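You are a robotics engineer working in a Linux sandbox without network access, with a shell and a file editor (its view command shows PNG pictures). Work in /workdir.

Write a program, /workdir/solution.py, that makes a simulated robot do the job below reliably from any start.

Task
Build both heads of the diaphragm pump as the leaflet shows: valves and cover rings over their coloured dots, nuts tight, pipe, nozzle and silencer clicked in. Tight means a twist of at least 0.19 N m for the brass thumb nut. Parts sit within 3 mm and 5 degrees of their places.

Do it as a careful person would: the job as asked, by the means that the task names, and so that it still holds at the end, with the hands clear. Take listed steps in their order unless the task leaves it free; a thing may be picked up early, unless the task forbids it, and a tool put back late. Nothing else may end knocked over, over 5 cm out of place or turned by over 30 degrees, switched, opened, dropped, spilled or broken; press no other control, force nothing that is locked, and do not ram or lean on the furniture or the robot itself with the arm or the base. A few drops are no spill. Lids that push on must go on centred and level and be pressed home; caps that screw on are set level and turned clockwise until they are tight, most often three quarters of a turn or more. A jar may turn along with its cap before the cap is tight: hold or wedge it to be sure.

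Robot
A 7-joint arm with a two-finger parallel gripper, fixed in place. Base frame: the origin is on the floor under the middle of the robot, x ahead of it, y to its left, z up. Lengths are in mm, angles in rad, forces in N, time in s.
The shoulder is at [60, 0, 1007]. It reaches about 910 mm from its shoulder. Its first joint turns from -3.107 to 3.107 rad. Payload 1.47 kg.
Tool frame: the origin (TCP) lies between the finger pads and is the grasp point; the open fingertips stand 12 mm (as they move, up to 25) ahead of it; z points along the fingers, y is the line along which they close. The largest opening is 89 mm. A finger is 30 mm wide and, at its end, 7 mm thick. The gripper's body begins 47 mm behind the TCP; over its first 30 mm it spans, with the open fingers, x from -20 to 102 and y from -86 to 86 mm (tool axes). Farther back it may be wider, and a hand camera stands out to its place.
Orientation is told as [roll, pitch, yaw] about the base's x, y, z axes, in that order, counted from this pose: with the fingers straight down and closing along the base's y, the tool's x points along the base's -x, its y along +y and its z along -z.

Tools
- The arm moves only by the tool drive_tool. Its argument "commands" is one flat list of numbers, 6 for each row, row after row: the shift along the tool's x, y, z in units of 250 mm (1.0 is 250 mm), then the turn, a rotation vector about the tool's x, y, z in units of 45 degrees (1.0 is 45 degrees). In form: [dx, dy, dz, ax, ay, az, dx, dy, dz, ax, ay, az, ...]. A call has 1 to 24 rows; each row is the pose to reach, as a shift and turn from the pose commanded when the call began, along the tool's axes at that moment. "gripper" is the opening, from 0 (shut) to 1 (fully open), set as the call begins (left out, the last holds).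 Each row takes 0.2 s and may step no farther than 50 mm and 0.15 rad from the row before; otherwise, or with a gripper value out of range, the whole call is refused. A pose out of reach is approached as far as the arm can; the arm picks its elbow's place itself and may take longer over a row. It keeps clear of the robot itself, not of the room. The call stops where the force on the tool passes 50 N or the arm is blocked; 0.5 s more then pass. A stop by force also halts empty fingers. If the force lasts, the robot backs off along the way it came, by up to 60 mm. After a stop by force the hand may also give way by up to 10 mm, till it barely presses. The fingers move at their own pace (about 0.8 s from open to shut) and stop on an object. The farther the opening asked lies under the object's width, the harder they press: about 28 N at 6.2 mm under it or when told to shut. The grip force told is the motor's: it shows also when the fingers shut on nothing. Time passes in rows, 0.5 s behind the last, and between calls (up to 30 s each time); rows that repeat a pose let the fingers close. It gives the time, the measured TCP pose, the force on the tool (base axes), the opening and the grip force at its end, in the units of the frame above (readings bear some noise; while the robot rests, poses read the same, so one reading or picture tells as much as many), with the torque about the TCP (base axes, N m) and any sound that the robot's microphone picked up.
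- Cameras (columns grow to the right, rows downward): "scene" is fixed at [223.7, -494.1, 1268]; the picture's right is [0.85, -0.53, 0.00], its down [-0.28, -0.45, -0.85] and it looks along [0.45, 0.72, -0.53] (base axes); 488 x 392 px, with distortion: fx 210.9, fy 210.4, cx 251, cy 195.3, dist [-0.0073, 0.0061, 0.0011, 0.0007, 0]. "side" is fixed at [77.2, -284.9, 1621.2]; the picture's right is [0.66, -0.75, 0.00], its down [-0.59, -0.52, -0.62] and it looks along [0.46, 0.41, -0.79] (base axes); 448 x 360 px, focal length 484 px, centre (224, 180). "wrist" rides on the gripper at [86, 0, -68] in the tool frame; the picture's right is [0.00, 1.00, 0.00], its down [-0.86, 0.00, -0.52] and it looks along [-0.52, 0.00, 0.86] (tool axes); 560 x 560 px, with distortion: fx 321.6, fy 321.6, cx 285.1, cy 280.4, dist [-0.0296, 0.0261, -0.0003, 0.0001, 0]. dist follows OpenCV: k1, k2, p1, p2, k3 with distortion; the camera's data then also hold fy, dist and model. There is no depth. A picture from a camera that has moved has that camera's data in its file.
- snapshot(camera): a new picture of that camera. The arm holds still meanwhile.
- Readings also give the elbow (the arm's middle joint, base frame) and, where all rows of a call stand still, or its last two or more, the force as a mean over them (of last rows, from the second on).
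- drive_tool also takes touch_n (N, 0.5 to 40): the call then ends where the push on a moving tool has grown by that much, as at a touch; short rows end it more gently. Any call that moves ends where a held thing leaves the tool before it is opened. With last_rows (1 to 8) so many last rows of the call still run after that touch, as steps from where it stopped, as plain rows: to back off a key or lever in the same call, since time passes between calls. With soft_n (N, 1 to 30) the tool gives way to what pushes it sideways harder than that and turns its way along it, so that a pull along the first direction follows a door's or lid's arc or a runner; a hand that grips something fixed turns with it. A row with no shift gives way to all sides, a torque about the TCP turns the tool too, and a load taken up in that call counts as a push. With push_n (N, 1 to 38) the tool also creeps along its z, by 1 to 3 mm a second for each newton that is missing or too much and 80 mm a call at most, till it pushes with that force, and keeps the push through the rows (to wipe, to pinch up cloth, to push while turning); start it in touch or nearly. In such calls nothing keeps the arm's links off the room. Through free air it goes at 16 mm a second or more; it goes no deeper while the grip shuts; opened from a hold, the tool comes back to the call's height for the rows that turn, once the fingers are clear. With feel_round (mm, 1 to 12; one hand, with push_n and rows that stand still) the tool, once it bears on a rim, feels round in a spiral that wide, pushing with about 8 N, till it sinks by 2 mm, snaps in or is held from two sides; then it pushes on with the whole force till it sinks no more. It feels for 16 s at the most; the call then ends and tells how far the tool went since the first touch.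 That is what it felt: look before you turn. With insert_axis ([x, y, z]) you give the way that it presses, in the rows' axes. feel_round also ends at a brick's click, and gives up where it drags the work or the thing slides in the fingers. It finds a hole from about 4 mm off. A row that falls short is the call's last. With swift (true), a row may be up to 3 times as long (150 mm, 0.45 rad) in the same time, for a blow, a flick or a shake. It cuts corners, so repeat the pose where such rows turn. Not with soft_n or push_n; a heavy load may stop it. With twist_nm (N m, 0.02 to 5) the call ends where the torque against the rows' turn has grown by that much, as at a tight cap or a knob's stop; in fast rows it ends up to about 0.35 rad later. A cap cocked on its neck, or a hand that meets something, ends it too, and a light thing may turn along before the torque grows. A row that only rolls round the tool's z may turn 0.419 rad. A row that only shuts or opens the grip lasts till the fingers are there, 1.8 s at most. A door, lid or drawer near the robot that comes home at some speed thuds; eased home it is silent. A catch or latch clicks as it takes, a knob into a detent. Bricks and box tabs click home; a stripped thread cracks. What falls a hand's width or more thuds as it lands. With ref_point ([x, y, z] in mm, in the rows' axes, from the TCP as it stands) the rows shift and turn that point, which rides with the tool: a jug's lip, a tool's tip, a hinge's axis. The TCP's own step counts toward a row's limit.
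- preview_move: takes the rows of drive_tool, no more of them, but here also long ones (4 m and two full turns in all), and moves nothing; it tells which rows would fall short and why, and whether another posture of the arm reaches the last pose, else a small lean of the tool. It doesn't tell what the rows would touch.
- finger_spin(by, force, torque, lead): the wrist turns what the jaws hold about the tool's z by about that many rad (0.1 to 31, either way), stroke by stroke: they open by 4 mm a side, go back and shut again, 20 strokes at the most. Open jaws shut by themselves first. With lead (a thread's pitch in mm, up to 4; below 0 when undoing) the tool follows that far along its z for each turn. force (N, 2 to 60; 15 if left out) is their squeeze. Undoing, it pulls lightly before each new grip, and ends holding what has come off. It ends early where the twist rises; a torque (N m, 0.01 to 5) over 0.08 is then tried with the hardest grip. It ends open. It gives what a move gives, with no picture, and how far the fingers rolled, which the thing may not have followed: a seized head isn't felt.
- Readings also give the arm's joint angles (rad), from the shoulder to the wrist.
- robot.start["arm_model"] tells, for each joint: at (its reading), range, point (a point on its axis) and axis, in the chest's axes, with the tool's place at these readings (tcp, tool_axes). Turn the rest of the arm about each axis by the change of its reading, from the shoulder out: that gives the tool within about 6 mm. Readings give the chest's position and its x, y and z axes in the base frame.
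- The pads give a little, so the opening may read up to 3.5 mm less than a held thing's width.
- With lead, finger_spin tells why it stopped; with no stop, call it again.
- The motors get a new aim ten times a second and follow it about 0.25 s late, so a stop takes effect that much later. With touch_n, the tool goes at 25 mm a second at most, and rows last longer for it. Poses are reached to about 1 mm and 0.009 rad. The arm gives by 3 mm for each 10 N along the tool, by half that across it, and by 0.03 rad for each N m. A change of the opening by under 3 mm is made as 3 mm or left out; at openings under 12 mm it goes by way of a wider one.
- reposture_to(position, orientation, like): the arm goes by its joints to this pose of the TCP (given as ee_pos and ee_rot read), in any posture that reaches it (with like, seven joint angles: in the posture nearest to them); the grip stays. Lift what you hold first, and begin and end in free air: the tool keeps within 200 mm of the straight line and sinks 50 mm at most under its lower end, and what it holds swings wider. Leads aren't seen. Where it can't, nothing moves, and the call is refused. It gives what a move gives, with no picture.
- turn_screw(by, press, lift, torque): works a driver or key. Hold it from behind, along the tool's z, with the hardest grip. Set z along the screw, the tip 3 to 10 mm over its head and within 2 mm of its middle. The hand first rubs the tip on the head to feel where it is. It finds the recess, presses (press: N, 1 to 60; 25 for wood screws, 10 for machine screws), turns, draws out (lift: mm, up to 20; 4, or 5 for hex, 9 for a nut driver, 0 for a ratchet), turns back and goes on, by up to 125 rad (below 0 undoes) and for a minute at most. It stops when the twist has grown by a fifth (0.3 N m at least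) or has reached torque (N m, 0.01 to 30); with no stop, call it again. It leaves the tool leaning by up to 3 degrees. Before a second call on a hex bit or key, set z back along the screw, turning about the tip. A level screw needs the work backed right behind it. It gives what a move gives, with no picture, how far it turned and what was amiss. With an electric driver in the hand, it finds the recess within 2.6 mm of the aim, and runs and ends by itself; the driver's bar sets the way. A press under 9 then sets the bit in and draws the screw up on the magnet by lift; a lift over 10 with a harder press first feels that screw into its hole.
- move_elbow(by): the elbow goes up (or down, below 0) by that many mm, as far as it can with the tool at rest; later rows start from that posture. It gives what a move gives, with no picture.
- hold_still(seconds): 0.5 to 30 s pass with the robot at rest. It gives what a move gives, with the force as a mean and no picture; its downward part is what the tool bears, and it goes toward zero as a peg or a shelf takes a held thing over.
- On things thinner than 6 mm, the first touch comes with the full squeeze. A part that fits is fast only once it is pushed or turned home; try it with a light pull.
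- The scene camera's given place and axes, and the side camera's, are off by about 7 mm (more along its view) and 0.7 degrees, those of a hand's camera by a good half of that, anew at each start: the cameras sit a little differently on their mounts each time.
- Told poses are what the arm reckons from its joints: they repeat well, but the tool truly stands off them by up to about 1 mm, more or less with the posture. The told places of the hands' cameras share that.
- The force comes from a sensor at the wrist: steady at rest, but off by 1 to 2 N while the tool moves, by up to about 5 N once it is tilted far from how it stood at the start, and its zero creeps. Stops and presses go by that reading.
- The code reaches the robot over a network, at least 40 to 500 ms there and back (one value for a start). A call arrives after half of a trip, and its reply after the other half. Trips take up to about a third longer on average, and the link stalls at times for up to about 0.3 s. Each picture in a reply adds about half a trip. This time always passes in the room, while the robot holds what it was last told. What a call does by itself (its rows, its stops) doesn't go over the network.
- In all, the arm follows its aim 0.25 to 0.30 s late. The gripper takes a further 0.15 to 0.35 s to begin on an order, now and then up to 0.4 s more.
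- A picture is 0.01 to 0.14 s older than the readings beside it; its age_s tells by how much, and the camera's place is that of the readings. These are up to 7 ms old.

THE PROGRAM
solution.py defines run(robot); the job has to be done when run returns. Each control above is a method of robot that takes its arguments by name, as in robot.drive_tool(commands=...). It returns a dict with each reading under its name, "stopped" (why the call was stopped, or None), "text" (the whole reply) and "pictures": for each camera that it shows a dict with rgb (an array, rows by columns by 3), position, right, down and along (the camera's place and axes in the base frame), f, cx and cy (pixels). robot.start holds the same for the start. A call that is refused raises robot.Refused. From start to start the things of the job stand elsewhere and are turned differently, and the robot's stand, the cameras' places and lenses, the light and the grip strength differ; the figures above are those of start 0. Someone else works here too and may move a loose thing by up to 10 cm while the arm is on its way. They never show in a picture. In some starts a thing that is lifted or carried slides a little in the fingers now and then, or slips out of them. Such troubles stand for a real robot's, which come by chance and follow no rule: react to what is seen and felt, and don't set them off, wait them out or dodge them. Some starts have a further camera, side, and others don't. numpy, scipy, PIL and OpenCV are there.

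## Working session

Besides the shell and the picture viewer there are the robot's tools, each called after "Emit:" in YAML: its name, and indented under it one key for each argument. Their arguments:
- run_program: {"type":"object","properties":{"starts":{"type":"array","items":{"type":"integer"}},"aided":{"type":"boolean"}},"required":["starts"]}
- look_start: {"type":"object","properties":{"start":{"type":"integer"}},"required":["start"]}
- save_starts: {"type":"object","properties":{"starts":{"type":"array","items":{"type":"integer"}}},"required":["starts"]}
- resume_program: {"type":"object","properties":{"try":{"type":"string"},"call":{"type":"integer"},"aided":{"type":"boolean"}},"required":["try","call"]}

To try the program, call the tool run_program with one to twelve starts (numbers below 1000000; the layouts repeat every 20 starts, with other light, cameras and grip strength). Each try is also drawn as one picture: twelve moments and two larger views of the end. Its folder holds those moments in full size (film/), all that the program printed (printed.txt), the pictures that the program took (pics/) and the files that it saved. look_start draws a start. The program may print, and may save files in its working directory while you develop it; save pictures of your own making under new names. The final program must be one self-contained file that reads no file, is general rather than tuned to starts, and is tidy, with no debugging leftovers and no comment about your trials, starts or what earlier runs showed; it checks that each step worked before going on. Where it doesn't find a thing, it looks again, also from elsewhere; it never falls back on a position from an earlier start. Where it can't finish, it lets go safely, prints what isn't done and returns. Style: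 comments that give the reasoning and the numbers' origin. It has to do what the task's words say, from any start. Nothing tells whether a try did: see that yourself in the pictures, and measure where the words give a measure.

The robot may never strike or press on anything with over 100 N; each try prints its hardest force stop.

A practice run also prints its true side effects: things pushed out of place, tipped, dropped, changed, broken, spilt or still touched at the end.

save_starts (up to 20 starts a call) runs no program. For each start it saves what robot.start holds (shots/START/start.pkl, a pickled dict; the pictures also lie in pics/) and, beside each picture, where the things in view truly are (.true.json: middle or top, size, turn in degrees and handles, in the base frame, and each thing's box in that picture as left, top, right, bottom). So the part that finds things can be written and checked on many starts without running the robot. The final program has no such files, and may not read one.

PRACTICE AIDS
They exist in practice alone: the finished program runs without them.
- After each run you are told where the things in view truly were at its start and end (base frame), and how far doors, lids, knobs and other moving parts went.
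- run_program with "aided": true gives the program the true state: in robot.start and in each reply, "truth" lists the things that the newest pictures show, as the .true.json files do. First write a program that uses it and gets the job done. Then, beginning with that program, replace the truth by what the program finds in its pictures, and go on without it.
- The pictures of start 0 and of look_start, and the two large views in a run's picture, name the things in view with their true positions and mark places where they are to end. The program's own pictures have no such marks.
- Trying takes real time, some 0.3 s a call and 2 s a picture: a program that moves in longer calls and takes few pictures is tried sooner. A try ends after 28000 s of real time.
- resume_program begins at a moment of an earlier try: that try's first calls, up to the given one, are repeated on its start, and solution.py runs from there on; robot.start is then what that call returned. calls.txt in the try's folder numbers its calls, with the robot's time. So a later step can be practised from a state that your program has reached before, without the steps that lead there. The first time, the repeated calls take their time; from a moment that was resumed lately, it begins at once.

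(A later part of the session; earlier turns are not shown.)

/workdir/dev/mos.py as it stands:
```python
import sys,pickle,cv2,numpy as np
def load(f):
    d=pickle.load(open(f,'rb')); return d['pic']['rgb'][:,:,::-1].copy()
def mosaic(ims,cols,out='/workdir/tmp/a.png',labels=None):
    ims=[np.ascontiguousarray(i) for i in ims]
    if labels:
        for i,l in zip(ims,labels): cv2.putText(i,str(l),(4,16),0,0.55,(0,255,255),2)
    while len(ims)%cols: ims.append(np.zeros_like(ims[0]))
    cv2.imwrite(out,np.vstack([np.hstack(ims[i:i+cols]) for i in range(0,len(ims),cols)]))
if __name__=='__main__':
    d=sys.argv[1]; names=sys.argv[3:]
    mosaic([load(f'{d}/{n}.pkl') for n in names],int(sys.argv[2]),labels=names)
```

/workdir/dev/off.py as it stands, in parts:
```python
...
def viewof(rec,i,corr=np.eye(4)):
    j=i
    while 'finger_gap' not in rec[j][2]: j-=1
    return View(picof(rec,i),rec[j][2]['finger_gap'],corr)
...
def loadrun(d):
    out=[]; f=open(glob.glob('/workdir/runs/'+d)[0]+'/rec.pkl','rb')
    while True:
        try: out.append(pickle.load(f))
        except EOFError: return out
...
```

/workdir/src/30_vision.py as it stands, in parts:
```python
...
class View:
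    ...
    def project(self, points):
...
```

Emit:
run_program:
  starts: [148,136,129,121,124,131,133]
  aided: true

```text
start 148: the program ran to its end; ended at 1831 s after 881 calls; force stops 0; side effects: none; picture: runs/022_start148/film.png
truly, at the start (base frame, mm): pump crankcase middle [436.0, 60.0, 784.0], turned -4.0 degrees; black diaphragm middle [501.0, 397.0, 736.0], turned -87.0 degrees; cream valve block middle [355.0, -92.0, 732.0], turned 89.0 degrees; green check valve middle [334.0, 195.0, 730.0], turned -33.0 degrees; red check valve middle [379.0, 277.0, 730.0], turned 180.0 degrees; blue head cover middle [638.0, -221.0, 734.0], turned -80.0 degrees; black diaphragm middle [505.0, 333.0, 736.0], turned -87.0 degrees; cream valve block middle [401.0, -221.0, 732.0], turned -5.0 degrees; green check valve middle [596.0, 209.0, 730.0], turned -122.0 degrees; red check valve middle [629.0, 109.0, 730.0], turned -170.0 degrees; silver head cover middle [493.0, -104.0, 734.0], turned -117.0 degrees; brass thumb nut middle [350.0, 237.0, 727.0], turned 118.0 degrees; brass thumb nut middle [514.0, 200.0, 727.0], turned -58.0 degrees; brass thumb nut middle [378.0, 334.0, 727.0], turned 61.0 degrees; brass thumb nut middle [366.0, 393.0, 727.0], turned -28.0 degrees; copper bridge pipe middle [451.0, 311.0, 751.0], turned -87.0 degrees
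truly, at the end (base frame, mm): pump crankcase middle [436.0, 60.0, 784.0], turned -4.0 degrees; black diaphragm middle [488.0, 6.0, 785.0], turned -49.0 degrees; cream valve block middle [378.0, 14.0, 798.0], turned 177.0 degrees; green check valve middle [364.0, 15.0, 811.0], turned -37.0 degrees; red check valve middle [502.0, 6.0, 811.0], turned -140.0 degrees; blue head cover middle [378.0, 14.0, 824.0], turned -4.0 degrees; black diaphragm middle [378.0, 14.0, 785.0], turned -19.0 degrees; cream valve block middle [488.0, 6.0, 798.0], turned 177.0 degrees; green check valve middle [474.0, 7.0, 811.0], turned -171.0 degrees; red check valve middle [392.0, 13.0, 811.0], turned 126.0 degrees; silver head cover middle [488.0, 7.0, 824.0], turned -4.0 degrees; brass thumb nut middle [375.0, -21.0, 845.0], turned 57.0 degrees; brass thumb nut middle [485.0, -29.0, 845.0], turned -149.0 degrees; brass thumb nut middle [380.0, 49.0, 845.0], turned 48.0 degrees; brass thumb nut middle [490.0, 42.0, 845.0], turned -74.0 degrees; copper bridge pipe middle [433.0, 10.0, 852.0], turned 176.0 degrees

start 136: the program ran to its end; ended at 1884 s after 898 calls; force stops 0; side effects: none; picture: runs/022_start136/film.png
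truly, at the start (base frame, mm): pump crankcase middle [552.0, 10.0, 784.0], turned 162.0 degrees; black diaphragm middle [678.0, 307.0, 736.0], turned -90.0 degrees; cream valve block middle [466.0, -158.0, 732.0], turned -86.0 degrees; green check valve middle [595.0, 371.0, 730.0], turned -6.0 degrees; red check valve middle [483.0, 223.0, 730.0], turned -96.0 degrees; blue head cover middle [552.0, -282.0, 734.0], turned -101.0 degrees; black diaphragm middle [678.0, 243.0, 736.0], turned -90.0 degrees; cream valve block middle [745.0, -68.0, 732.0], turned -16.0 degrees; green check valve middle [528.0, 224.0, 730.0], turned 109.0 degrees; red check valve middle [412.0, 170.0, 730.0], turned -71.0 degrees; silver head cover middle [669.0, -189.0, 734.0], turned -88.0 degrees; brass thumb nut middle [837.0, 309.0, 727.0], turned -78.0 degrees; brass thumb nut middle [751.0, 370.0, 727.0], turned 140.0 degrees; brass thumb nut middle [487.0, 354.0, 727.0], turned 37.0 degrees; brass thumb nut middle [740.0, 20.0, 727.0], turned -180.0 degrees; copper bridge pipe middle [623.0, 224.0, 751.0], turned -90.0 degrees
truly, at the end (base frame, mm): pump crankcase middle [552.0, 10.0, 784.0], turned 162.0 degrees; black diaphragm middle [619.0, 40.0, 785.0], turned -63.0 degrees; cream valve block middle [515.0, 75.0, 798.0], turned -18.0 degrees; green check valve middle [529.0, 70.0, 811.0], turned -97.0 degrees; red check valve middle [607.0, 45.0, 811.0], turned -54.0 degrees; blue head cover middle [620.0, 41.0, 824.0], turned 162.0 degrees; black diaphragm middle [515.0, 75.0, 785.0], turned -33.0 degrees; cream valve block middle [620.0, 41.0, 798.0], turned -18.0 degrees; green check valve middle [633.0, 36.0, 811.0], turned 61.0 degrees; red check valve middle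 [502.0, 79.0, 811.0], turned -29.0 degrees; silver head cover middle [515.0, 74.0, 824.0], turned 162.0 degrees; brass thumb nut middle [630.0, 74.0, 845.0], turned -20.0 degrees; brass thumb nut middle [504.0, 41.0, 845.0], turned 156.0 degrees; brass thumb nut middle [608.0, 7.0, 845.0], turned -25.0 degrees; brass thumb nut middle [526.0, 108.0, 845.0], turned -148.0 degrees; copper bridge pipe middle [568.0, 58.0, 852.0], turned 162.0 degrees

start 129: the program ran to its end; ended at 1954 s after 919 calls; force stops 0; side effects: none; picture: runs/022_start129/film.png
truly, at the start (base frame, mm): pump crankcase middle [450.0, 65.0, 784.0], turned 89.0 degrees; black diaphragm middle [458.0, 385.0, 736.0], turned -87.0 degrees; cream valve block middle [283.0, -10.0, 732.0], turned 53.0 degrees; green check valve middle [286.0, 191.0, 730.0], turned 18.0 degrees; red check valve middle [511.0, 200.0, 730.0], turned -144.0 degrees; blue head cover middle [542.0, -174.0, 734.0], turned -97.0 degrees; black diaphragm middle [462.0, 321.0, 736.0], turned -87.0 degrees; cream valve block middle [243.0, 110.0, 732.0], turned 6.0 degrees; green check valve middle [325.0, 343.0, 730.0], turned -146.0 degrees; red check valve middle [445.0, 180.0, 730.0], turned 170.0 degrees; silver head cover middle [392.0, -111.0, 734.0], turned -88.0 degrees; brass thumb nut middle [533.0, 418.0, 727.0], turned -87.0 degrees; brass thumb nut middle [282.0, 368.0, 727.0], turned 124.0 degrees; brass thumb nut middle [222.0, 296.0, 727.0], turned -154.0 degrees; brass thumb nut middle [243.0, 511.0, 727.0], turned -167.0 degrees; copper bridge pipe middle [408.0, 299.0, 751.0], turned -87.0 degrees
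truly, at the end (base frame, mm): pump crankcase middle [450.0, 65.0, 784.0], turned 89.0 degrees; black diaphragm middle [499.0, 10.0, 785.0], turned -106.0 degrees; cream valve block middle [501.0, 119.0, 798.0], turned 89.0 degrees; green check valve middle [501.0, 105.0, 811.0], turned 59.0 degrees; blue head cover middle [500.0, 10.0, 824.0], turned 89.0 degrees; black diaphragm middle [501.0, 120.0, 785.0], turned -75.0 degrees; cream valve block middle [500.0, 10.0, 798.0], turned -91.0 degrees; green check valve middle [500.0, -4.0, 811.0], turned -57.0 degrees; silver head cover middle [501.0, 120.0, 824.0], turned 89.0 degrees; brass thumb nut middle [535.0, 9.0, 845.0], turned -145.0 degrees; brass thumb nut middle [464.0, 10.0, 845.0], turned 54.0 degrees; brass thumb nut middle [536.0, 119.0, 845.0], turned 156.0 degrees; brass thumb nut middle [465.0, 120.0, 845.0], turned 122.0 degrees; copper bridge pipe middle [501.0, 65.0, 852.0], turned -91.0 degrees; green inlet nozzle middle [499.0, -4.0, 848.0], turned -31.0 degrees; red exhaust silencer middle [501.0, 134.0, 854.0], turned -48.0 degrees
Trouble: the silver cover is no longer where it was seen. Looking again.

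start 121: the program ran to its end; ended at 411 s after 210 calls; force stops 0; side effects: none; picture: runs/022_start121/film.png
truly, at the start (base frame, mm): pump crankcase middle [461.0, -58.0, 784.0], turned 10.0 degrees; black diaphragm middle [528.0, 257.0, 736.0], turned -90.0 degrees; cream valve block middle [323.0, -260.0, 732.0], turned 5.0 degrees; green check valve middle [405.0, 187.0, 730.0], turned -120.0 degrees; red check valve middle [351.0, 87.0, 730.0], turned -10.0 degrees; blue head cover middle [491.0, -326.0, 734.0], turned -111.0 degrees; black diaphragm middle [528.0, 193.0, 736.0], turned -90.0 degrees; cream valve block middle [304.0, -88.0, 732.0], turned 178.0 degrees; green check valve middle [337.0, 188.0, 730.0], turned 90.0 degrees; red check valve middle [287.0, -8.0, 730.0], turned -11.0 degrees; silver head cover middle [477.0, -224.0, 734.0], turned -97.0 degrees; brass thumb nut middle [654.0, 243.0, 727.0], turned 161.0 degrees; brass thumb nut middle [608.0, 150.0, 727.0], turned -106.0 degrees; brass thumb nut middle [401.0, 251.0, 727.0], turned -159.0 degrees; brass thumb nut middle [297.0, 168.0, 727.0], turned -117.0 degrees; copper bridge pipe middle [473.0, 174.0, 751.0], turned -90.0 degrees
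truly, at the end (base frame, mm): pump crankcase middle [461.0, -58.0, 784.0], turned 10.0 degrees; black diaphragm middle [528.0, 257.0, 736.0], turned -90.0 degrees; cream valve block middle [323.0, -260.0, 732.0], turned 5.0 degrees; green check valve middle [405.0, 187.0, 730.0], turned -120.0 degrees; red check valve middle [351.0, 87.0, 730.0], turned -10.0 degrees; blue head cover middle [491.0, -326.0, 734.0], turned -111.0 degrees; black diaphragm middle [528.0, 193.0, 736.0], turned -90.0 degrees; cream valve block middle [304.0, -88.0, 732.0], turned 178.0 degrees; green check valve middle [338.0, 179.0, 727.0], turned 0.0 degrees; red check valve middle [287.0, -8.0, 730.0], turned -11.0 degrees; silver head cover middle [477.0, -224.0, 734.0], turned -97.0 degrees; brass thumb nut middle [559.0, 39.0, 727.0], turned -169.0 degrees; brass thumb nut middle [608.0, 150.0, 727.0], turned -106.0 degrees; brass thumb nut middle [401.0, 251.0, 727.0], turned -159.0 degrees; brass thumb nut middle [297.0, 168.0, 727.0], turned -117.0 degrees; copper bridge pipe middle [473.0, 174.0, 751.0], turned -90.0 degrees

start 124: the program ran to its end; ended at 628 s after 394 calls; force stops 0; side effects: none; picture: runs/022_start124/film.png
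truly, at the start (base frame, mm): pump crankcase middle [500.0, 50.0, 784.0], turned -90.0 degrees; black diaphragm middle [492.0, 369.0, 736.0], turned -83.0 degrees; cream valve block middle [328.0, -31.0, 732.0], turned -116.0 degrees; green check valve middle [289.0, 355.0, 730.0], turned -134.0 degrees; red check valve middle [293.0, 235.0, 730.0], turned -2.0 degrees; blue head cover middle [508.0, -207.0, 734.0], turned -97.0 degrees; black diaphragm middle [499.0, 305.0, 736.0], turned -83.0 degrees; cream valve block middle [358.0, -210.0, 732.0], turned 112.0 degrees; green check valve middle [299.0, 191.0, 730.0], turned 104.0 degrees; red check valve middle [654.0, 417.0, 730.0], turned 38.0 degrees; silver head cover middle [475.0, -107.0, 734.0], turned -103.0 degrees; brass thumb nut middle [281.0, 85.0, 727.0], turned 88.0 degrees; brass thumb nut middle [420.0, 171.0, 727.0], turned -144.0 degrees; brass thumb nut middle [467.0, 473.0, 727.0], turned -56.0 degrees; brass thumb nut middle [366.0, 261.0, 727.0], turned -28.0 degrees; copper bridge pipe middle [447.0, 280.0, 751.0], turned -83.0 degrees
truly, at the end (base frame, mm): pump crankcase middle [500.0, 50.0, 784.0], turned -90.0 degrees; black diaphragm middle [492.0, 369.0, 736.0], turned -83.0 degrees; cream valve block middle [328.0, -31.0, 732.0], turned -116.0 degrees; green check valve middle [289.0, 355.0, 730.0], turned -134.0 degrees; red check valve middle [621.0, 303.0, 730.0], turned -10.0 degrees; blue head cover middle [508.0, -207.0, 734.0], turned -97.0 degrees; black diaphragm middle [499.0, 305.0, 736.0], turned -83.0 degrees; cream valve block middle [358.0, -210.0, 732.0], turned 112.0 degrees; green check valve middle [299.0, 191.0, 730.0], turned 104.0 degrees; red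 check valve middle [654.0, 417.0, 730.0], turned 38.0 degrees; silver head cover middle [475.0, -107.0, 734.0], turned -103.0 degrees; brass thumb nut middle [281.0, 85.0, 727.0], turned 88.0 degrees; brass thumb nut middle [420.0, 171.0, 727.0], turned -144.0 degrees; brass thumb nut middle [562.0, 160.0, 727.0], turned -34.0 degrees; brass thumb nut middle [366.0, 261.0, 727.0], turned -28.0 degrees; copper bridge pipe middle [447.0, 280.0, 751.0], turned -83.0 degrees

start 131: the program ran to its end; ended at 472 s after 275 calls; force stops 0; side effects: none; picture: runs/022_start131/film.png
truly, at the start (base frame, mm): pump crankcase middle [654.0, -40.0, 784.0], turned -6.0 degrees; black diaphragm middle [650.0, 251.0, 736.0], turned -90.0 degrees; cream valve block middle [482.0, -21.0, 732.0], turned 27.0 degrees; green check valve middle [532.0, 307.0, 730.0], turned -126.0 degrees; red check valve middle [442.0, 205.0, 730.0], turned 133.0 degrees; blue head cover middle [581.0, -311.0, 734.0], turned -108.0 degrees; black diaphragm middle [650.0, 187.0, 736.0], turned -90.0 degrees; cream valve block middle [460.0, -269.0, 732.0], turned -162.0 degrees; green check valve middle [452.0, 87.0, 730.0], turned -102.0 degrees; red check valve middle [746.0, 126.0, 730.0], turned 102.0 degrees; silver head cover middle [572.0, -195.0, 734.0], turned -87.0 degrees; brass thumb nut middle [631.0, 344.0, 727.0], turned -78.0 degrees; brass thumb nut middle [505.0, 160.0, 727.0], turned -160.0 degrees; brass thumb nut middle [528.0, 237.0, 727.0], turned 23.0 degrees; brass thumb nut middle [477.0, -112.0, 727.0], turned 34.0 degrees; copper bridge pipe middle [595.0, 168.0, 751.0], turned -90.0 degrees
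truly, at the end (base frame, mm): pump crankcase middle [654.0, -40.0, 784.0], turned -6.0 degrees; black diaphragm middle [650.0, 251.0, 736.0], turned -90.0 degrees; cream valve block middle [482.0, -21.0, 732.0], turned 27.0 degrees; green check valve middle [532.0, 307.0, 730.0], turned -126.0 degrees; red check valve middle [442.0, 205.0, 730.0], turned 133.0 degrees; blue head cover middle [581.0, -311.0, 734.0], turned -108.0 degrees; black diaphragm middle [503.0, 446.0, 735.0], turned 148.0 degrees; cream valve block middle [460.0, -269.0, 732.0], turned -162.0 degrees; green check valve middle [452.0, 87.0, 730.0], turned -102.0 degrees; red check valve middle [746.0, 126.0, 730.0], turned 102.0 degrees; silver head cover middle [572.0, -195.0, 734.0], turned -87.0 degrees; brass thumb nut middle [631.0, 344.0, 727.0], turned -78.0 degrees; brass thumb nut middle [505.0, 160.0, 727.0], turned -160.0 degrees; brass thumb nut middle [528.0, 237.0, 727.0], turned 23.0 degrees; brass thumb nut middle [477.0, -112.0, 727.0], turned 34.0 degrees; copper bridge pipe middle [541.0, 420.0, 750.0], turned -135.0 degrees

start 133: the program ran to its end; ended at 631 s after 378 calls; force stops 0; side effects: none; picture: runs/022_start133/film.png
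truly, at the start (base frame, mm): pump crankcase middle [534.0, -79.0, 784.0], turned -180.0 degrees; black diaphragm middle [599.0, 235.0, 736.0], turned -84.0 degrees; cream valve block middle [378.0, -223.0, 732.0], turned 60.0 degrees; green check valve middle [355.0, 202.0, 730.0], turned -127.0 degrees; red check valve middle [383.0, -30.0, 730.0], turned -93.0 degrees; blue head cover middle [557.0, -363.0, 734.0], turned -74.0 degrees; black diaphragm middle [606.0, 171.0, 736.0], turned -84.0 degrees; cream valve block middle [433.0, -353.0, 732.0], turned 80.0 degrees; green check valve middle [684.0, 283.0, 730.0], turned 85.0 degrees; red check valve middle [489.0, 144.0, 730.0], turned -86.0 degrees; silver head cover middle [586.0, -248.0, 734.0], turned -110.0 degrees; brass thumb nut middle [483.0, 199.0, 727.0], turned 1.0 degrees; brass thumb nut middle [406.0, 130.0, 727.0], turned 104.0 degrees; brass thumb nut middle [431.0, 208.0, 727.0], turned -1.0 degrees; brass thumb nut middle [396.0, 29.0, 727.0], turned -8.0 degrees; copper bridge pipe middle [553.0, 146.0, 751.0], turned -84.0 degrees
truly, at the end (base frame, mm): pump crankcase middle [534.0, -79.0, 784.0], turned -180.0 degrees; black diaphragm middle [599.0, 235.0, 736.0], turned -84.0 degrees; cream valve block middle [421.0, -220.0, 732.0], turned -22.0 degrees; green check valve middle [355.0, 202.0, 730.0], turned -127.0 degrees; red check valve middle [383.0, -30.0, 730.0], turned -93.0 degrees; blue head cover middle [460.0, 81.0, 734.0], turned 45.0 degrees; black diaphragm middle [606.0, 171.0, 736.0], turned -84.0 degrees; cream valve block middle [433.0, -353.0, 732.0], turned 80.0 degrees; green check valve middle [684.0, 283.0, 730.0], turned 85.0 degrees; red check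 valve middle [489.0, 144.0, 730.0], turned -86.0 degrees; silver head cover middle [586.0, -248.0, 734.0], turned -110.0 degrees; brass thumb nut middle [483.0, 199.0, 727.0], turned 1.0 degrees; brass thumb nut middle [406.0, 130.0, 727.0], turned 104.0 degrees; brass thumb nut middle [431.0, 208.0, 727.0], turned -1.0 degrees; brass thumb nut middle [396.0, 29.0, 727.0], turned -8.0 degrees; copper bridge pipe middle [553.0, 146.0, 751.0], turned -84.0 degrees
```

```bash
cd /workdir && python3 dev/sum.py '022_start148' '022_start136' '022_start129'; grep -h "spin" runs/022_start148/log.txt | cut -c1-330 | head -12
```

```text
== 022_start148

[53] diaphragm  s0.9 z-0.4 h(-0.0,-0.3,-0.0°,0.7) e(-0.2,-0.4,7.4) l-0.8 =0.0/1.0
[96] diaphragm  s0.9 z+0.1 h(-0.0,-0.1,-0.0°,0.7) e(0.1,0.0,8.1) l-0.1 =0.1/0.9
[138] ASIDE valve block  s1.0 z-0.3 h(0.0,0.0,-0.0°,0.9)
[171] valve block  s1.0 z-0.3 h(-0.0,-0.0,-0.1°,0.9) e(0.3,0.0,58.2) l-0.1 =-0.1/0.9
[207] valve block  s0.9 z+0.1 h(-0.0,0.0,0.0°,0.8) e(0.1,-0.4,58.0) l1.3 =0.1/1.0
[248] green valve  s0.8 z-0.2 h(-0.0,0.1,-0.0°,0.9) e(-0.2,-0.6,7.1) FELT(-0.2,-2.8,-0.2) =1.8/0.8
[282] red valve  s0.9 z+0.0 h(-0.0,0.1,-0.0°,0.9) e(0.4,0.2,8.4) FELT(-0.6,0.3,0.5) =0.3/0.8
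[322] red valve  s0.9 z-0.6 h(-0.0,-0.1,-0.0°,0.9) e(-0.2,0.1,7.4) FELT(-1.3,0.1,-0.3) =0.1/0.9
[358] green valve  s0.9 z-0.4 h(-0.0,-0.0,-0.0°,0.9) e(-0.1,-0.3,6.9) l6.6 FELT(-0.8,-0.4,-0.4) =0.3/0.9
[397] ASIDE silver cover s0.8 z+0.4 h(-0.0,0.0,0.0°,0.8)
[420] silver cover  s0.8 z+0.0 h(0.0,-0.0,-0.0°,0.8) e(-0.1,-0.1,34.3) l-0.2 =-0.4/0.9
[456] blue cover  s0.9 z+0.5 h(-0.0,0.1,-0.0°,0.8) e(-0.1,-0.4,33.6) l-0.2 =0.3/1.0
[494] thumb nut  s0.8 z-0.2 h(-0.0,-0.1,-0.0°,0.8) e(-0.2,0.0,5.8) =5.9/0.9 spin873 spin870 spin869T spin869T spin869T =0.0/0.9
[539] thumb nut  s0.8 z-0.2 h(-0.0,0.0,0.0°,0.8) e(0.1,-0.3,8.1) FELT(-0.9,-0.1,4.0) =6.4/0.9 spin876 spin874 spin874T spin874T spin874T =-0.2/1.0
[588] thumb nut  s0.8 z+0.2 h(-0.0,-0.0,0.0°,0.8) e(-0.6,0.4,5.4) =5.8/0.9 spin876 spin874 spin874T spin874T spin874T =0.1/0.9
[634] thumb nut  s0.8 z+0.1 h(-0.0,-0.1,0.0°,0.8) e(-0.2,0.1,6.0) =5.7/0.9 spin873 spin871 spin870T spin870T spin870T =-0.3/0.9
[684] pipe  s0.8 z-0.8 h(0.0,3.8,0.0°,0.7) e(0.3,-0.1,8.3) l6.4 FELT(-1.6,0.3,-3.9) p(-0.1,16N) =0.2/0.8 pSNAP(-2.2,28N) =-0.2/0.8
[761] nozzle  s0.9 z-0.3 h(-0.0,-0.1,-0.0°,0.8) e(0.3,0.0,10.2) l10.0 FELT(-0.7,0.4,4.9) pSNAP(-6.6,17N) =-0.7/0.9
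[826] silencer  s1.0 z-0.3 h(-0.0,-0.0,-0.0°,0.8) e(0.2,0.1,8.6) l1.1 pSNAP(-1.0,15N) =-0.5/0.9
== 022_start136

[53] diaphragm  s0.9 z+0.9 h(0.0,-0.4,-0.1°,0.6) e(-0.3,0.3,7.4) l0.3 =-0.2/0.9
[89] diaphragm  s0.9 z+0.8 h(-0.0,0.0,0.0°,0.6) e(0.4,0.1,8.5) l0.9 =0.7/0.8
[124] valve block  s0.9 z-0.1 h(-0.0,0.0,-0.0°,0.8) e(0.0,-0.0,57.8) l-1.0 =-0.9/0.9
[163] valve block  s0.8 z+0.6 h(-0.0,0.1,-0.0°,0.8) e(-0.0,0.3,57.6) l0.8 =1.0/0.9
[200] red valve  s0.9 z+0.3 h(-0.0,0.1,-0.0°,0.9) e(-0.0,-0.0,7.8) FELT(-1.5,-0.3,-0.1) =-0.1/0.8
[234] red valve  s0.9 z+0.3 h(-0.0,-0.0,-0.0°,0.9) e(-0.3,-0.5,7.3) FELT(-0.4,-0.6,0.1) =0.3/0.8
[271] green valve  s0.9 z+0.9 h(-0.0,0.0,-0.0°,0.9) e(0.5,0.2,5.7) l1.2 =0.2/0.9
[310] green valve  s0.8 z+0.4 h(-0.0,0.1,-0.0°,0.8) e(0.0,0.3,7.5) FELT(0.2,0.1,-0.2) =0.1/0.9
[351] silver cover  s0.8 z+1.2 h(0.0,0.0,0.2°,0.7) e(-0.3,0.1,34.0) l-0.5 =-0.3/0.9
[388] blue cover  s0.8 z+1.1 h(-0.1,0.1,0.1°,0.8) e(-0.1,0.3,34.2) l1.2 =0.9/1.0
[429] thumb nut  s0.8 z+0.7 h(-0.0,-0.0,0.0°,0.7) e(-0.1,0.0,7.7) FELT(-1.1,-0.2,4.9) =5.9/0.8 spin874 spin872 spin871T spin871T spin871T =-0.3/0.8
[470] thumb nut  s0.8 z+0.7 h(-0.0,0.2,-0.0°,0.7) e(0.1,-0.2,8.5) FELT(-0.6,0.0,5.9) =6.6/0.9 spin873 spin870 spin869T spin869T spin869T =0.7/0.8
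[519] ASIDE thumb nut  s0.8 z+0.7 h(0.0,0.0,-0.0°,0.5)
[560] thumb nut  s0.8 z+0.9 h(-0.0,0.1,0.0°,0.7) e(-0.4,-0.0,6.1) =6.7/0.9 spin872 spin869 spin869T spin869T spin869T =0.6/0.9
[608] ASIDE thumb nut  s0.8 z-0.1 h(0.0,0.0,0.0°,0.8)
[648] thumb nut  s0.8 z+0.1 h(-0.0,-0.1,0.0°,0.8) e(-0.1,0.2,8.6) FELT(-2.1,0.2,4.3) =5.9/0.8 spin874 spin872 spin871T spin871T spin871T =-0.1/0.9
[695] pipe  s0.7 z-0.8 h(0.1,4.0,0.0°,0.6) e(-0.1,-0.0,8.7) l6.4 FELT(-1.9,-0.4,-4.8) p(0.0,2N) =1.4/0.8 pSNAP(-1.8,16N) =0.6/0.8
[750] nozzle  s0.9 z+0.9 h(-0.0,0.0,-0.0°,0.8) e(-0.2,0.3,10.7) l10.2 FELT(1.2,0.1,5.5) pSNAP(-6.6,23N) =0.1/1.0
[815] silencer  s0.9 z+0.8 h(0.0,0.0,0.1°,0.7) e(-0.6,0.2,9.9) l9.4 FELT(-3.0,-1.0,0.4) p(-0.5,16N) =-0.3/0.8 pSNAP(-1.4,26N) =-1.5/0.8
== 022_start129

[53] diaphragm  s0.9 z+0.5 h(-0.0,0.0,0.0°,0.7) e(0.2,0.1,8.0) l0.3 =0.3/0.9
[91] diaphragm  s0.9 z-0.2 h(-0.0,-0.0,-0.0°,0.7) e(-0.1,-0.3,7.7) l-0.3 =0.1/0.9
[129] ASIDE valve block  s0.9 z+0.6 h(-0.0,-0.1,-0.1°,0.6)
[155] valve block  s0.8 z-0.2 h(-0.0,0.0,-0.1°,0.7) e(0.2,-0.2,58.0) l0.6 =-1.0/0.8
[194] valve block  s0.9 z-0.2 h(-0.0,-0.2,-0.1°,0.6) e(-0.0,-0.1,57.4) l-0.2 =0.1/0.8
[232] red valve  s0.9 z+0.2 h(-0.0,0.1,-0.0°,0.9) e(0.3,-0.1,8.6) FELT(-0.9,-0.5,0.2) =0.6/0.9
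[266] red valve  s0.9 z+0.1 h(-0.0,0.0,-0.0°,0.9) e(-0.1,-0.3,8.1) FELT(-1.2,-0.2,-0.7) =0.9/0.9
[303] green valve  s0.8 z+0.3 h(-0.0,-0.1,-0.0°,0.8) e(0.2,-0.2,6.6) FELT(-1.1,-2.9,0.0) =0.8/0.7
[342] green valve  s0.9 z-0.1 h(-0.0,-0.1,-0.0°,0.8) e(-0.0,0.1,5.5) l0.6 =0.2/0.7
[382] silver cover  s0.0
   [395] TROUBLE the silver cover is no longer where it was seen
[449] blue cover  s0.8 z+0.6 h(-0.0,0.0,0.1°,0.8) e(-0.6,0.1,34.4) l-0.2 =-0.8/1.0
[489] silver cover  s0.8 z+0.5 h(-0.0,-0.1,0.1°,0.8) e(0.4,-0.0,33.9) l0.4 =-0.4/0.9
[526] thumb nut  s0.7 z+0.3 h(-0.0,0.1,0.0°,0.7) e(0.3,0.0,6.3) =6.1/0.8 spin873 spin871 spin871T spin871T spin871T =-0.3/0.7
[575] thumb nut  s0.8 z-0.1 h(-0.0,-0.1,0.0°,0.6) e(-0.3,-0.6,6.4) =5.8/1.0 spin872 spin870 spin869T spin869T spin869T =0.1/0.9
[622] thumb nut  s0.8 z-0.3 h(-0.0,0.0,0.0°,0.8) e(-0.1,0.1,7.8) FELT(-0.2,-0.1,4.4) =5.5/0.9 spin872 spin870 spin868T spin868T spin868T =-0.4/0.9
[671] thumb nut  s0.7 z+0.1 h(-0.0,-0.0,0.0°,0.7) e(-0.1,-0.6,6.1) l6.1 =6.3/0.9 spin873 spin871 spin871T spin871T spin871T =0.1/0.9
[721] pipe  s0.7 z-1.2 h(0.0,3.3,0.0°,0.7) e(-0.2,-0.1,8.6) l6.6 FELT(0.5,-1.3,-3.6) p(-0.5,11N) =1.1/0.7 pSNAP(-1.9,18N) =-0.2/0.7
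[785] nozzle  s0.9 z+0.0 h(-0.0,-0.0,-0.0°,0.6) e(0.2,-0.3,9.9) l6.4 pSNAP(-7.3,16N) =-0.0/0.9
[846] silencer  s0.9 z-0.1 h(-0.0,-0.1,-0.0°,0.6) e(-0.0,-0.1,8.7) l1.8 p(-0.3,17N) =1.3/0.8 pSNAP(-1.4,16N) =-0.5/0.8
[533] spin [484.3  -28.61 872.83] [-0.43  0.16 -3.81] [-0.04, 0.07, -0.01] fingers rolled: 18.326 | strokes: 7
[534] spin [483.5  -28.71 869.63] [-1.23  0.06 -7.01] [-0.01, 0.04, -0.01] fingers rolled: 15.708 | strokes: 6
[535] spin [484.3  -28.31 869.13] [-0.43  0.46 -7.51] [-0.05, 0.03, -0.01] fingers rolled: 3.63 | strokes: 4 | stopped: the twist at the wrist rose to the torque asked for
[535] spin [484.3  -28.31 869.13] [-0.43  0.46 -7.51] [-0.05, 0.03, -0.01] fingers rolled: 3.63 | strokes: 4 | stopped: the twist at the wrist rose to the torque asked for
[535] spin [484.3  -28.31 869.13] [-0.43  0.46 -7.51] [-0.05, 0.03, -0.01] fingers rolled: 3.63 | strokes: 4 | stopped: the twist at the wrist rose to the torque asked for
[580] spin [374.8  -21.42 876.33] [-0.8  -0.74 -1.53] [0.07, 0.09, 0.0] fingers rolled: 19.199 | strokes: 7
[581] spin [374.3  -21.02 874.03] [-1.3  -0.34 -3.83] [0.12, 0.11, 0.0] fingers rolled: 15.708 | strokes: 6
[582] spin [374.   -21.62 873.63] [-1.6  -0.94 -4.23] [0.08, 0.14, 0.01] fingers rolled: 2.339 | strokes: 3 | stopped: the twist at the wrist rose to the torque asked for
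[582] spin [374.   -21.62 873.63] [-1.6  -0.94 -4.23] [0.08, 0.14, 0.01] fingers rolled: 2.339 | strokes: 3 | stopped: the twist at the wrist rose to the torque asked for
[582] spin [374.   -21.62 873.63] [-1.6  -0.94 -4.23] [0.08, 0.14, 0.01] fingers rolled: 2.339 | strokes: 3 | stopped: the twist at the wrist rose to the torque asked for
[626] spin [379.6   49.79 876.24] [-0.75 -0.23 -0.83] [0.15, 0.07, 0.0] fingers rolled: 16.232 | strokes: 6
[627] spin [380.    49.89 874.04] [-0.35 -0.13 -3.03] [0.13, 0.1, -0.01] fingers rolled: 12.566 | strokes: 5
```

```bash
cd /workdir && for s in 121 124 131 133; do echo == $s; grep -E "LAY|ASIDE|TRUTH|TROUBLE|NOTE|EXAMINED|located|aside plan|put down" runs/022_start$s/log.txt | sed 's/array//g; s/np.float64//g; s/  */ /g' | cut -c1-200; done
```

```text
== 121
[54] LAY green valve 1 14 [([-135., -28., -0.]), ([90., 62., -0.])] 3.066
[94] put down [0.11 0.32 0.56] [-0.1 -0.1 0.5]
[141] located green valve [(([339.39, 179.68, 728.12]), 91, 0.84, 923), (([339.35, 180.29, 728.13]), 92, 0.8, 924)]
[141] EXAMINED green valve [340.1 180.32 720.35] [339.39 179.68 726.99] 90.0 0.842 923 5 True
[141] TRUTH green valve [-1.39 -0.68 0.01] 90 90.0
[141] NOTE no way to lay green valve 2
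[141] aside plan 0 12.704 6.868 14 [([-90., 51., -0.]), ([-113., -28., 0.])]
[141] ASIDE green valve [339.4 189.88] [560.78 41.87] [90. 11.46]
[151] TROUBLE a pose was out of reach
[180] aside plan 0 0.0 0.06 24.6 [([-165., 0., 0.]), ([-135., 0., 0.])]
[180] ASIDE thumb nut [656.36 245.36] [560. 40.] [0. 0.]
[205] put down [-0.03 -0.03 0.27] [-0.3 -0.2 0.6]
[207] NOTE no way to lay thumb nut 1
== 124
[53] LAY red valve 1 14 [([-135., -28., 0.]), ([135., 62., -0.])] 3.773
[90] put down [ 0.1 0. -0.58] [1.1 0.7 1.5]
[137] located red valve [(([357.36, 376.02, 728.32]), 91, 0.86, 917), (([356.9 , 376.47, 728.29]), 91, 0.84, 926)]
[137] EXAMINED red valve [360.09 380. 720.92] [357.36 376.02 727.57] 90.0 0.857 917 5 True
[137] TRUTH red valve [ 1.64 -0.02 -0.57] 90 90.0
[137] NOTE no way to lay red valve 2
[137] aside plan 1 9.747 0.173 20 [([-136., -1., -0.]), ([45., -1., 0.])]
[137] ASIDE red valve [350.29 383.37] [627.21 292.79] [90. 90.]
[166] put down [0.67 0.68 0.34] [ 0.1 -0.1 0.4]
[209] located red valve [(([622.6 , 301.24, 728.38]), 90, 0.87, 939), (([622.06, 301.86, 728.42]), 91, 0.86, 918)]
[209] EXAMINED red valve [620.65 300.66 720.92] [622.6 301.24 727.57] 90.0 0.865 939 5 True
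[209] TRUTH red valve [ 1.4 -0.24 -0.57] 90 90.0
[209] aside plan 1 9.747 0.173 20 [([-135., -1., -0.]), ([45., -1., 0.])]
[209] ASIDE red valve [615.43 308.49] [627.21 292.79] [90. 90.]
[241] put down [-0.07 0.27 0.28] [ 0.1 -0.3 0.8]
[284] located red valve [(([617.92, 297.88, 728.41]), 90, 0.87, 923), (([618.49, 297.34, 728.42]), 91, 0.84, 920)]
[284] EXAMINED red valve [619.96 300.3 720.92] [617.92 297.88 727.57] 90.0 0.873 923 5 True
[284] TRUTH red valve [ 2.08 -0.88 -0.57] 90 90.0
[284] aside plan 0 11.504 3.712 14 [([135., 51., -0.]), ([-68., -28., 0.])]
[284] ASIDE red valve [625.12 290.65] [619.22 301.87] [90. 11.46]
[324] put down [0.11 0.4 0.67] [ 0.3 -0.1 1.1]
[363] located red valve [(([619.48, 303.88, 731.76]), 0, 0.91, 935), (([619.51, 303.87, 730.72]), 180, 0.79, 842)]
[363] EXAMINED red valve [620.14 300.41 720.92] [619.48 303.88 730.72] 0.0 0.905 935 5 True
[363] TRUTH red valve [ 1.52 -0.88 -0.72] 0 0.0
[363] aside plan 0 0.0 0.06 24.6 [([-135., 0., 0.]), ([-113., 0., 0.])]
[363] ASIDE thumb nut [465.52 472.05] [560. 160.] [0. 0.]
[390] put down [-0.15 0.36 -0.25] [-0.1 0. 0.3]
[392] NOTE no way to lay thumb nut 1
== 131
[54] aside plan 0 0.0 0.049 11.8 [([-90., -0., 0.]), ([-135., 0., 0.])]
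[54] ASIDE pipe [594.43 167.88] [540. 420.] [0. 0.]
[81] put down [ 0.28 0.02 -0.36] [-0.6 -0.1 0.5]
[117] located pipe [(([540.86, 419.91, 748.79]), 3, 0.69, 1449), (([540.32, 419.75, 748.6 ]), 177, 0.24, 1834)]
[117] EXAMINED pipe [540.24 419.97 721.06] [540.86 419.91 746.66] 0.001 0.692 1449 5 True
[117] LAY pipe 1 20 [([-45., -39., 0.]), ([157., 61., -0.])] 76.946
[124] TROUBLE a pose was out of reach
[153] LAY diaphragm 1 26 [([-120., -9., 0.]), ([135., 60., -0.])] 2.145
[189] put down [ 0.05 -0.24 0.69] [-1.4 0.1 -0.2]
[236] located diaphragm [(([502.13, 445.53, 736.72]), 42, 0.63, 1283), (([500.36, 445.58, 738.51]), 138, 0.55, 1048)]
[236] EXAMINED diaphragm [500.05 459.76 721.06] [502.13 445.53 736.34] 42.126 0.634 1283 5 True
[236] TRUTH diaphragm [ 0.87 0.47 -1.34] 42 42.126
[236] NOTE no way to lay diaphragm 2
[236] aside plan 0 0.0 0.605 26 [([ -1., -42., 0.]), ([-68., 0., 0.])]
[236] ASIDE diaphragm [501.99 445.53] [500. 460.] [42.13 0. ]
[243] TROUBLE a pose was out of reach
== 133
[54] LAY blue cover 1 56 [([-164., -26., 0.]), ([113., 64., 0.])] 1.113
[100] put down [-0.52 0.18 0.11] [-0.4 1.9 -1.7]
[143] located blue cover [(([459.72, 79.91, 764.78]), 90, 0.85, 1489), (([459.7 , 79.86, 764.81]), 90, 0.72, 1491)]
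[143] EXAMINED blue cover [459.49 80.19 720.46] [459.72 79.91 764.46] 90.0 0.853 1489 5 True
[143] TRUTH blue cover [ 0.28 0.09 -0.46] 90 90.0
[143] NOTE no way to lay blue cover 2
[143] aside plan 0 4.5 2.777 56 [([113., 56., -0.]), ([-45., -34., 0.])]
[143] ASIDE blue cover [465.12 66.99] [460. 80.] [90. 0.]
[185] put down [0.16 0.2 0.65] [-0.7 1.3 -1.6]
[220] located blue cover [(([459.6 , 80.83, 734.52]), 0, 0.95, 1908), (([459.57, 80.82, 734.37]), 180, 0.94, 1368)]
[220] EXAMINED blue cover [460.15 80.22 720.46] [459.6 80.83 734.46] 0.0 0.955 1908 5 True
[220] TRUTH blue cover [ 0.4 0.17 -0.46] 0 0.0
[220] LAY valve block 1 56 [([150., -26., -0.]), ([-158., 64., -0.])] 1.332
[260] put down [ 0.38 -0.23 0.24] [-0.8 -1.8 -0.4]
[300] located valve block [(([ 420.1 , -220.08, 765.02]), 90, 0.89, 1420), (([ 420.12, -220.09, 764.76]), 90, 0.72, 1434)]
[300] EXAMINED valve block [ 420.38 -220.23 720.46] [ 420.1 -220.08 764.46] 90.0 0.895 1420 5 True
[300] TRUTH valve block [-0.1 0.08 -0.46] 90 90.0
[300] NOTE no place valve block 2
[300] aside plan 0 5.4 0.909 56 [([ 22., -47., -0.]), ([-113., 43., 0.])]
[300] ASIDE valve block [ 431.2 -215.51] [ 420. -220.] [90. 0.]
[340] put down [-0.12 0.08 -0.26] [-0.2 -2.2 -0.5]
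[377] located valve block [(([ 420.42, -220.05, 732.23]), 0, 0.95, 1402), (([ 420.42, -220.05, 732.42]), 180, 0.64, 1472)]
[377] EXAMINED valve block [ 419.89 -219.91 720.46] [ 420.42 -220.05 732.46] 0.0 0.949 1402 5 True
[377] TRUTH valve block [ 0.58 0.05 -0.46] 0 0.0
```

```bash
cd /workdir && grep -E "LAY|ASIDE|TRUTH|TROUBLE|NOTE|EXAMINED|located|aside plan|put down|likely" runs/020_start123/log.txt runs/020_start132/log.txt -h | sed 's/array//g; s/np.float64//g; s/  */ /g' | cut -c1-220; for a in 121:151 131:124 131:243; do s=${a%:*}; n=${a#*:}; echo == $a; awk -F'[][]' -v n=$n '$2>=n-4 && $2<=n' runs/022_start$s/log.txt | grep -v offset | sed 's/  */ /g' | cut -c1-420; done
```

```text
[53] aside plan 0 1.2 0.547 56 [([-168., 0., -0.]), ([157., 0., 0.])]
[53] ASIDE silver cover [ 549.51 -147.74] [ 620. -140.] [0. 0.]
[63] TROUBLE the silver cover is no longer where it was seen
[92] likely silver cover [(0.71, [609.0, -180.0, 720.0]), (0.3, [550.0, -148.0, 720.0]), (0.23, [558.0, -192.0, 720.0]), (0.2, [660.0, -168.0, 720.0]), (0.13, [528.0, -114.0, 720.0])]
[130] located silver cover [(([ 609.71, -179.87, 734.6 ]), 0, 0.82, 1978), (([ 609.73, -179.84, 734.49]), 180, 0.73, 1438)]
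[130] EXAMINED silver cover [ 609. -180. 720.16] [ 609.71 -179.87 734.16] 0.0 0.816 1978 5 True
[259] TROUBLE the part slipped out of the fingers
[289] likely valve block [(0.73, [429.0, -162.0, 720.0]), (0.32, [381.0, -174.0, 720.0]), (0.32, [477.0, -150.0, 720.0]), (0.3, [498.0, -39.0, 810.0]), (0.3, [417.0, -132.0, 720.0])]
[326] located valve block [(([ 429.2 , -161.6 , 732.19]), 0, 0.91, 1364), (([ 429.2 , -161.63, 732.49]), 180, 0.61, 1434)]
[326] EXAMINED valve block [ 429. -162. 720.16] [ 429.2 -161.6 732.16] 0.0 0.909 1364 5 True
[474] aside plan 0 2.7 0.111 14 [([165., 26., -0.]), ([180., 26., 0.])]
[474] ASIDE red valve [744.88 348.13] [380. 300.] [0. 0.]
[503] put down [0.05 0.46 1.21] [ 1.3 -0.2 -0.7]
[676] TROUBLE the part slipped out of the fingers
[706] likely thumb nut [(0.88, [496.0, 158.0, 720.0]), (0.45, [540.0, -40.0, 853.0]), (0.31, [506.0, 264.0, 776.0]), (0.3, [541.0, 166.0, 720.0]), (0.13, [504.0, 240.0, 776.0])]
[746] located thumb nut [(([497.66, 157.1 , 728.1 ]), 178, 0.77, 620), (([497.74, 157.16, 725.12]), 4, 0.66, 532)]
[746] EXAMINED thumb nut [496. 158. 720.16] [497.66 157.1 727.61] 180.0 0.771 620 5 True
[746] aside plan 1 11.637 7.588 24.6 [([146., 61., -0.]), ([-135., -18., -0.])]
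[746] ASIDE thumb nut [497.66 157.1 ] [ 625.16 -134.84] [180. 101.46]
[792] put down [-0.17 0. 0.06] [ 1.1 0.4 -0.3]
[831] located thumb nut [(([ 618.93, -131.94, 732.91]), 90, 0.63, 765), (([ 618.59, -132.37, 733.79]), 92, 0.46, 769)]
[831] EXAMINED thumb nut [ 619.82 -139.99 720.16] [ 618.93 -131.94 732.22] 90.0 0.632 765 5 True
[831] aside plan 0 10.786 0.842 24.6 [([ 44., -21., 0.]), ([-112., 57., 0.])]
[831] ASIDE thumb nut [ 624.32 -126.8 ] [ 499.43 -181.37] [90. 11.46]
[865] put down [ 0.02 -0.1 -1.36] [1.1 0. 2.1]
[909] located thumb nut [(([ 498.94, -180.82, 727.89]), 1, 0.83, 674), (([ 499.28, -180.98, 728.55]), 178, 0.54, 789)]
[909] EXAMINED thumb nut [ 500.01 -180.12 720.16] [ 498.94 -180.82 727.61] 0.0 0.826 674 5 True
[331] aside plan 0 1.8 0.016 14 [([-150., 17., 0.]), ([180., 17., 0.])]
[331] ASIDE green valve [703.54 410.75] [480. 340.] [0. 0.]
[358] put down [0.27 0.07 0.21] [ 0.5 -0.3 -0.3]
[434] aside plan 0 0.0 0.022 56 [([168., 0., 0.]), ([113., 0., 0.])]
[434] ASIDE blue cover [ 623.66 -212.75] [ 560. -160.] [0. 0.]
[453] TROUBLE the part slipped out of the fingers
[483] likely blue cover [(0.67, [585.0, -183.0, 720.0]), (0.5, [552.0, -138.0, 720.0]), (0.3, [563.0, -162.0, 720.0])]
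[521] located blue cover [(([ 586.32, -181.85, 734.44]), 0, 0.72, 1959), (([ 586.26, -181.89, 734.06]), 180, 0.63, 1415)]
[521] EXAMINED blue cover [ 585. -183. 719.99] [ 586.32 -181.85 733.99] 0.0 0.721 1959 5 True
[698] aside plan 0 11.146 4.989 24.6 [([165., 57., 0.]), ([-135., 46., 0.])]
[698] ASIDE thumb nut [801.61 308.81] [ 538.95 -161.05] [ 0. 11.46]
[745] put down [-0.26 0.19 0.09] [-0.8 -0.1 -0.8]
[787] located thumb nut [(([ 538.81, -160.47, 727.11]), 1, 0.78, 670), (([ 538.85, -160.49, 729.67]), 174, 0.47, 790)]
[787] EXAMINED thumb nut [ 539.72 -159.84 719.99] [ 538.81 -160.47 727.44] 0.0 0.776 670 5 True
== 121:151
[147] swing [337.58 150.97 888.12] [-0.37 -0.12 -0.78] 19.6 [-0.02 -0.01 0.02 0.01 0.01 -0.01 -0.01] 294.3 
[148] swing [337.98 148.17 890.62] [-0.2 -0.46 0.29] 19.6 [-0.01 -0.01 0. 0.01 0.01 0. 0.01] 295.8 
[149] swing [338.18 145.87 891.42] [-0.23 -0.31 -0.35] 19.6 [-0.04 -0. 0. 0. 0.05 -0. 0.08] 297.4 
[150] swing [338.58 143.97 892.72] [-0.06 0.25 -0.48] 19.6 [ 0.26 -0.08 0.15 0.03 -0.28 -0.05 -0.7 ] 299.6 
[151] drive 4 {} [338.58 143.97 892.72] [-0.3 2.7 -1.91] [0. 0.3 0.4] 19.6 [ 0.13 3.17 -0.45] out of reach, approached as far as the arm can: row 1 (row 1: the arm would meet the robot's body; short by 1.0 mm and 0.087 rad)
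[151] TROUBLE a pose was out of reach
== 131:124
[120] swing [523.85 363.01 890.81] [-0.79 0.47 -0.31] 32.0 [-0.01 -0. 0.02 0. -0.01 -0.01 0.01] 217.7 
[121] swing [517.55 373.01 892.41] [0.31 0.87 0.33] 32.0 [ 0.01 -0. -0.01 0.01 0.01 -0.01 -0. ] 219.1 
[122] swing [508.95 382.21 893.01] [-0.89 0.46 -0.03] 32.0 [-0.03 -0. 0.06 0.01 -0.04 -0.01 0.02] 220.4 
[123] swing [502.45 392.01 894.11] [0.01 0.66 0.12] 32.0 [-0.01 -0.02 0.04 0.04 -0.04 -0.02 0.01] 222.0 
[124] drive 5 {} [499.75 392.21 893.71] [ 4.7 -8.75 -1.24] [-0.6 0.3 -0.2] 32.0 [0.04 0.44 0.07] out of reach, approached as far as the arm can: row 1 (row 1: the arm is stretched; short by 3.0 mm and 0.052 rad)
[124] TROUBLE a pose was out of reach
== 131:243
[239] swing [501.25 426.52 884.92] [ 0.29 -0.59 -0.18] 38.4 [-0. -0. 0. 0.01 -0. -0.01 0. ] 417.2 
[240] swing [499.15 428.92 886.02] [-0.01 -0.08 -0.31] 38.4 [ 0.01 0. -0.01 0. 0. 0. -0. ] 418.6 
[241] swing [497.35 430.42 887.72] [-0.02 -0.46 0.16] 38.4 [-0. -0.01 0.01 0.01 -0. -0.01 0. ] 420.0 
[242] swing [495.75 432.62 888.42] [ 0.18 -0.14 -0.38] 38.4 [-0.03 -0.01 0.07 0.02 -0.05 -0.02 0.02] 421.4 
[243] drive 5 {} [493.45 432.52 888.72] [-0.32 -2.13 -1.31] [-0.8 0.4 -0.4] 38.4 [0.06 0.38 0.38] out of reach, approached as far as the arm can: row 3 (row 3: the arm is stretched; short by 2.0 mm and 0.105 rad)
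[243] TROUBLE a pose was out of reach
```

```bash
cd /workdir && grep -n snapshot runs/022_start124/calls.txt | awk '{print $1}' | cut -d: -f2 | tr '\n' ' '; python3 - <<'E'
import sys; sys.path.insert(0,'dev')
from off import *
ims=[]
for run,lo,hi,c in (('022_start121',96,141,(338,179,727)),('022_start124',92,137,(359,376,727)),('022_start124',168,209,(624,301,727)),('022_start124',243,284,(620,297,727))):
    rec=loadrun(run)
    for i in [i for i in range(lo,hi+1) if rec[i][0]=='snapshot'][-5:]:
        v=viewof(rec,i); u=v.project(np.array([c],float))[0].astype(int)
        ims.append(cv2.resize(v.rgb.astype('uint8')[u[1]-40:u[1]+40,u[0]-40:u[0]+40,::-1],(280,280),interpolation=cv2.INTER_CUBIC))
cv2.imwrite('tmp/a.png',np.vstack([np.hstack(ims[i:i+5]) for i in range(0,20,5)]))
E
```

```text
5 8 11 14 17 20 23 26 33 38 43 48 53 62 66 69 89 107 114 121 129 137 145 149 152 165 179 186 193 201 209 217 221 224 240 254 261 268 276 284 294 298 301 323 333 340 347 355 363 371 375 378 389 
```

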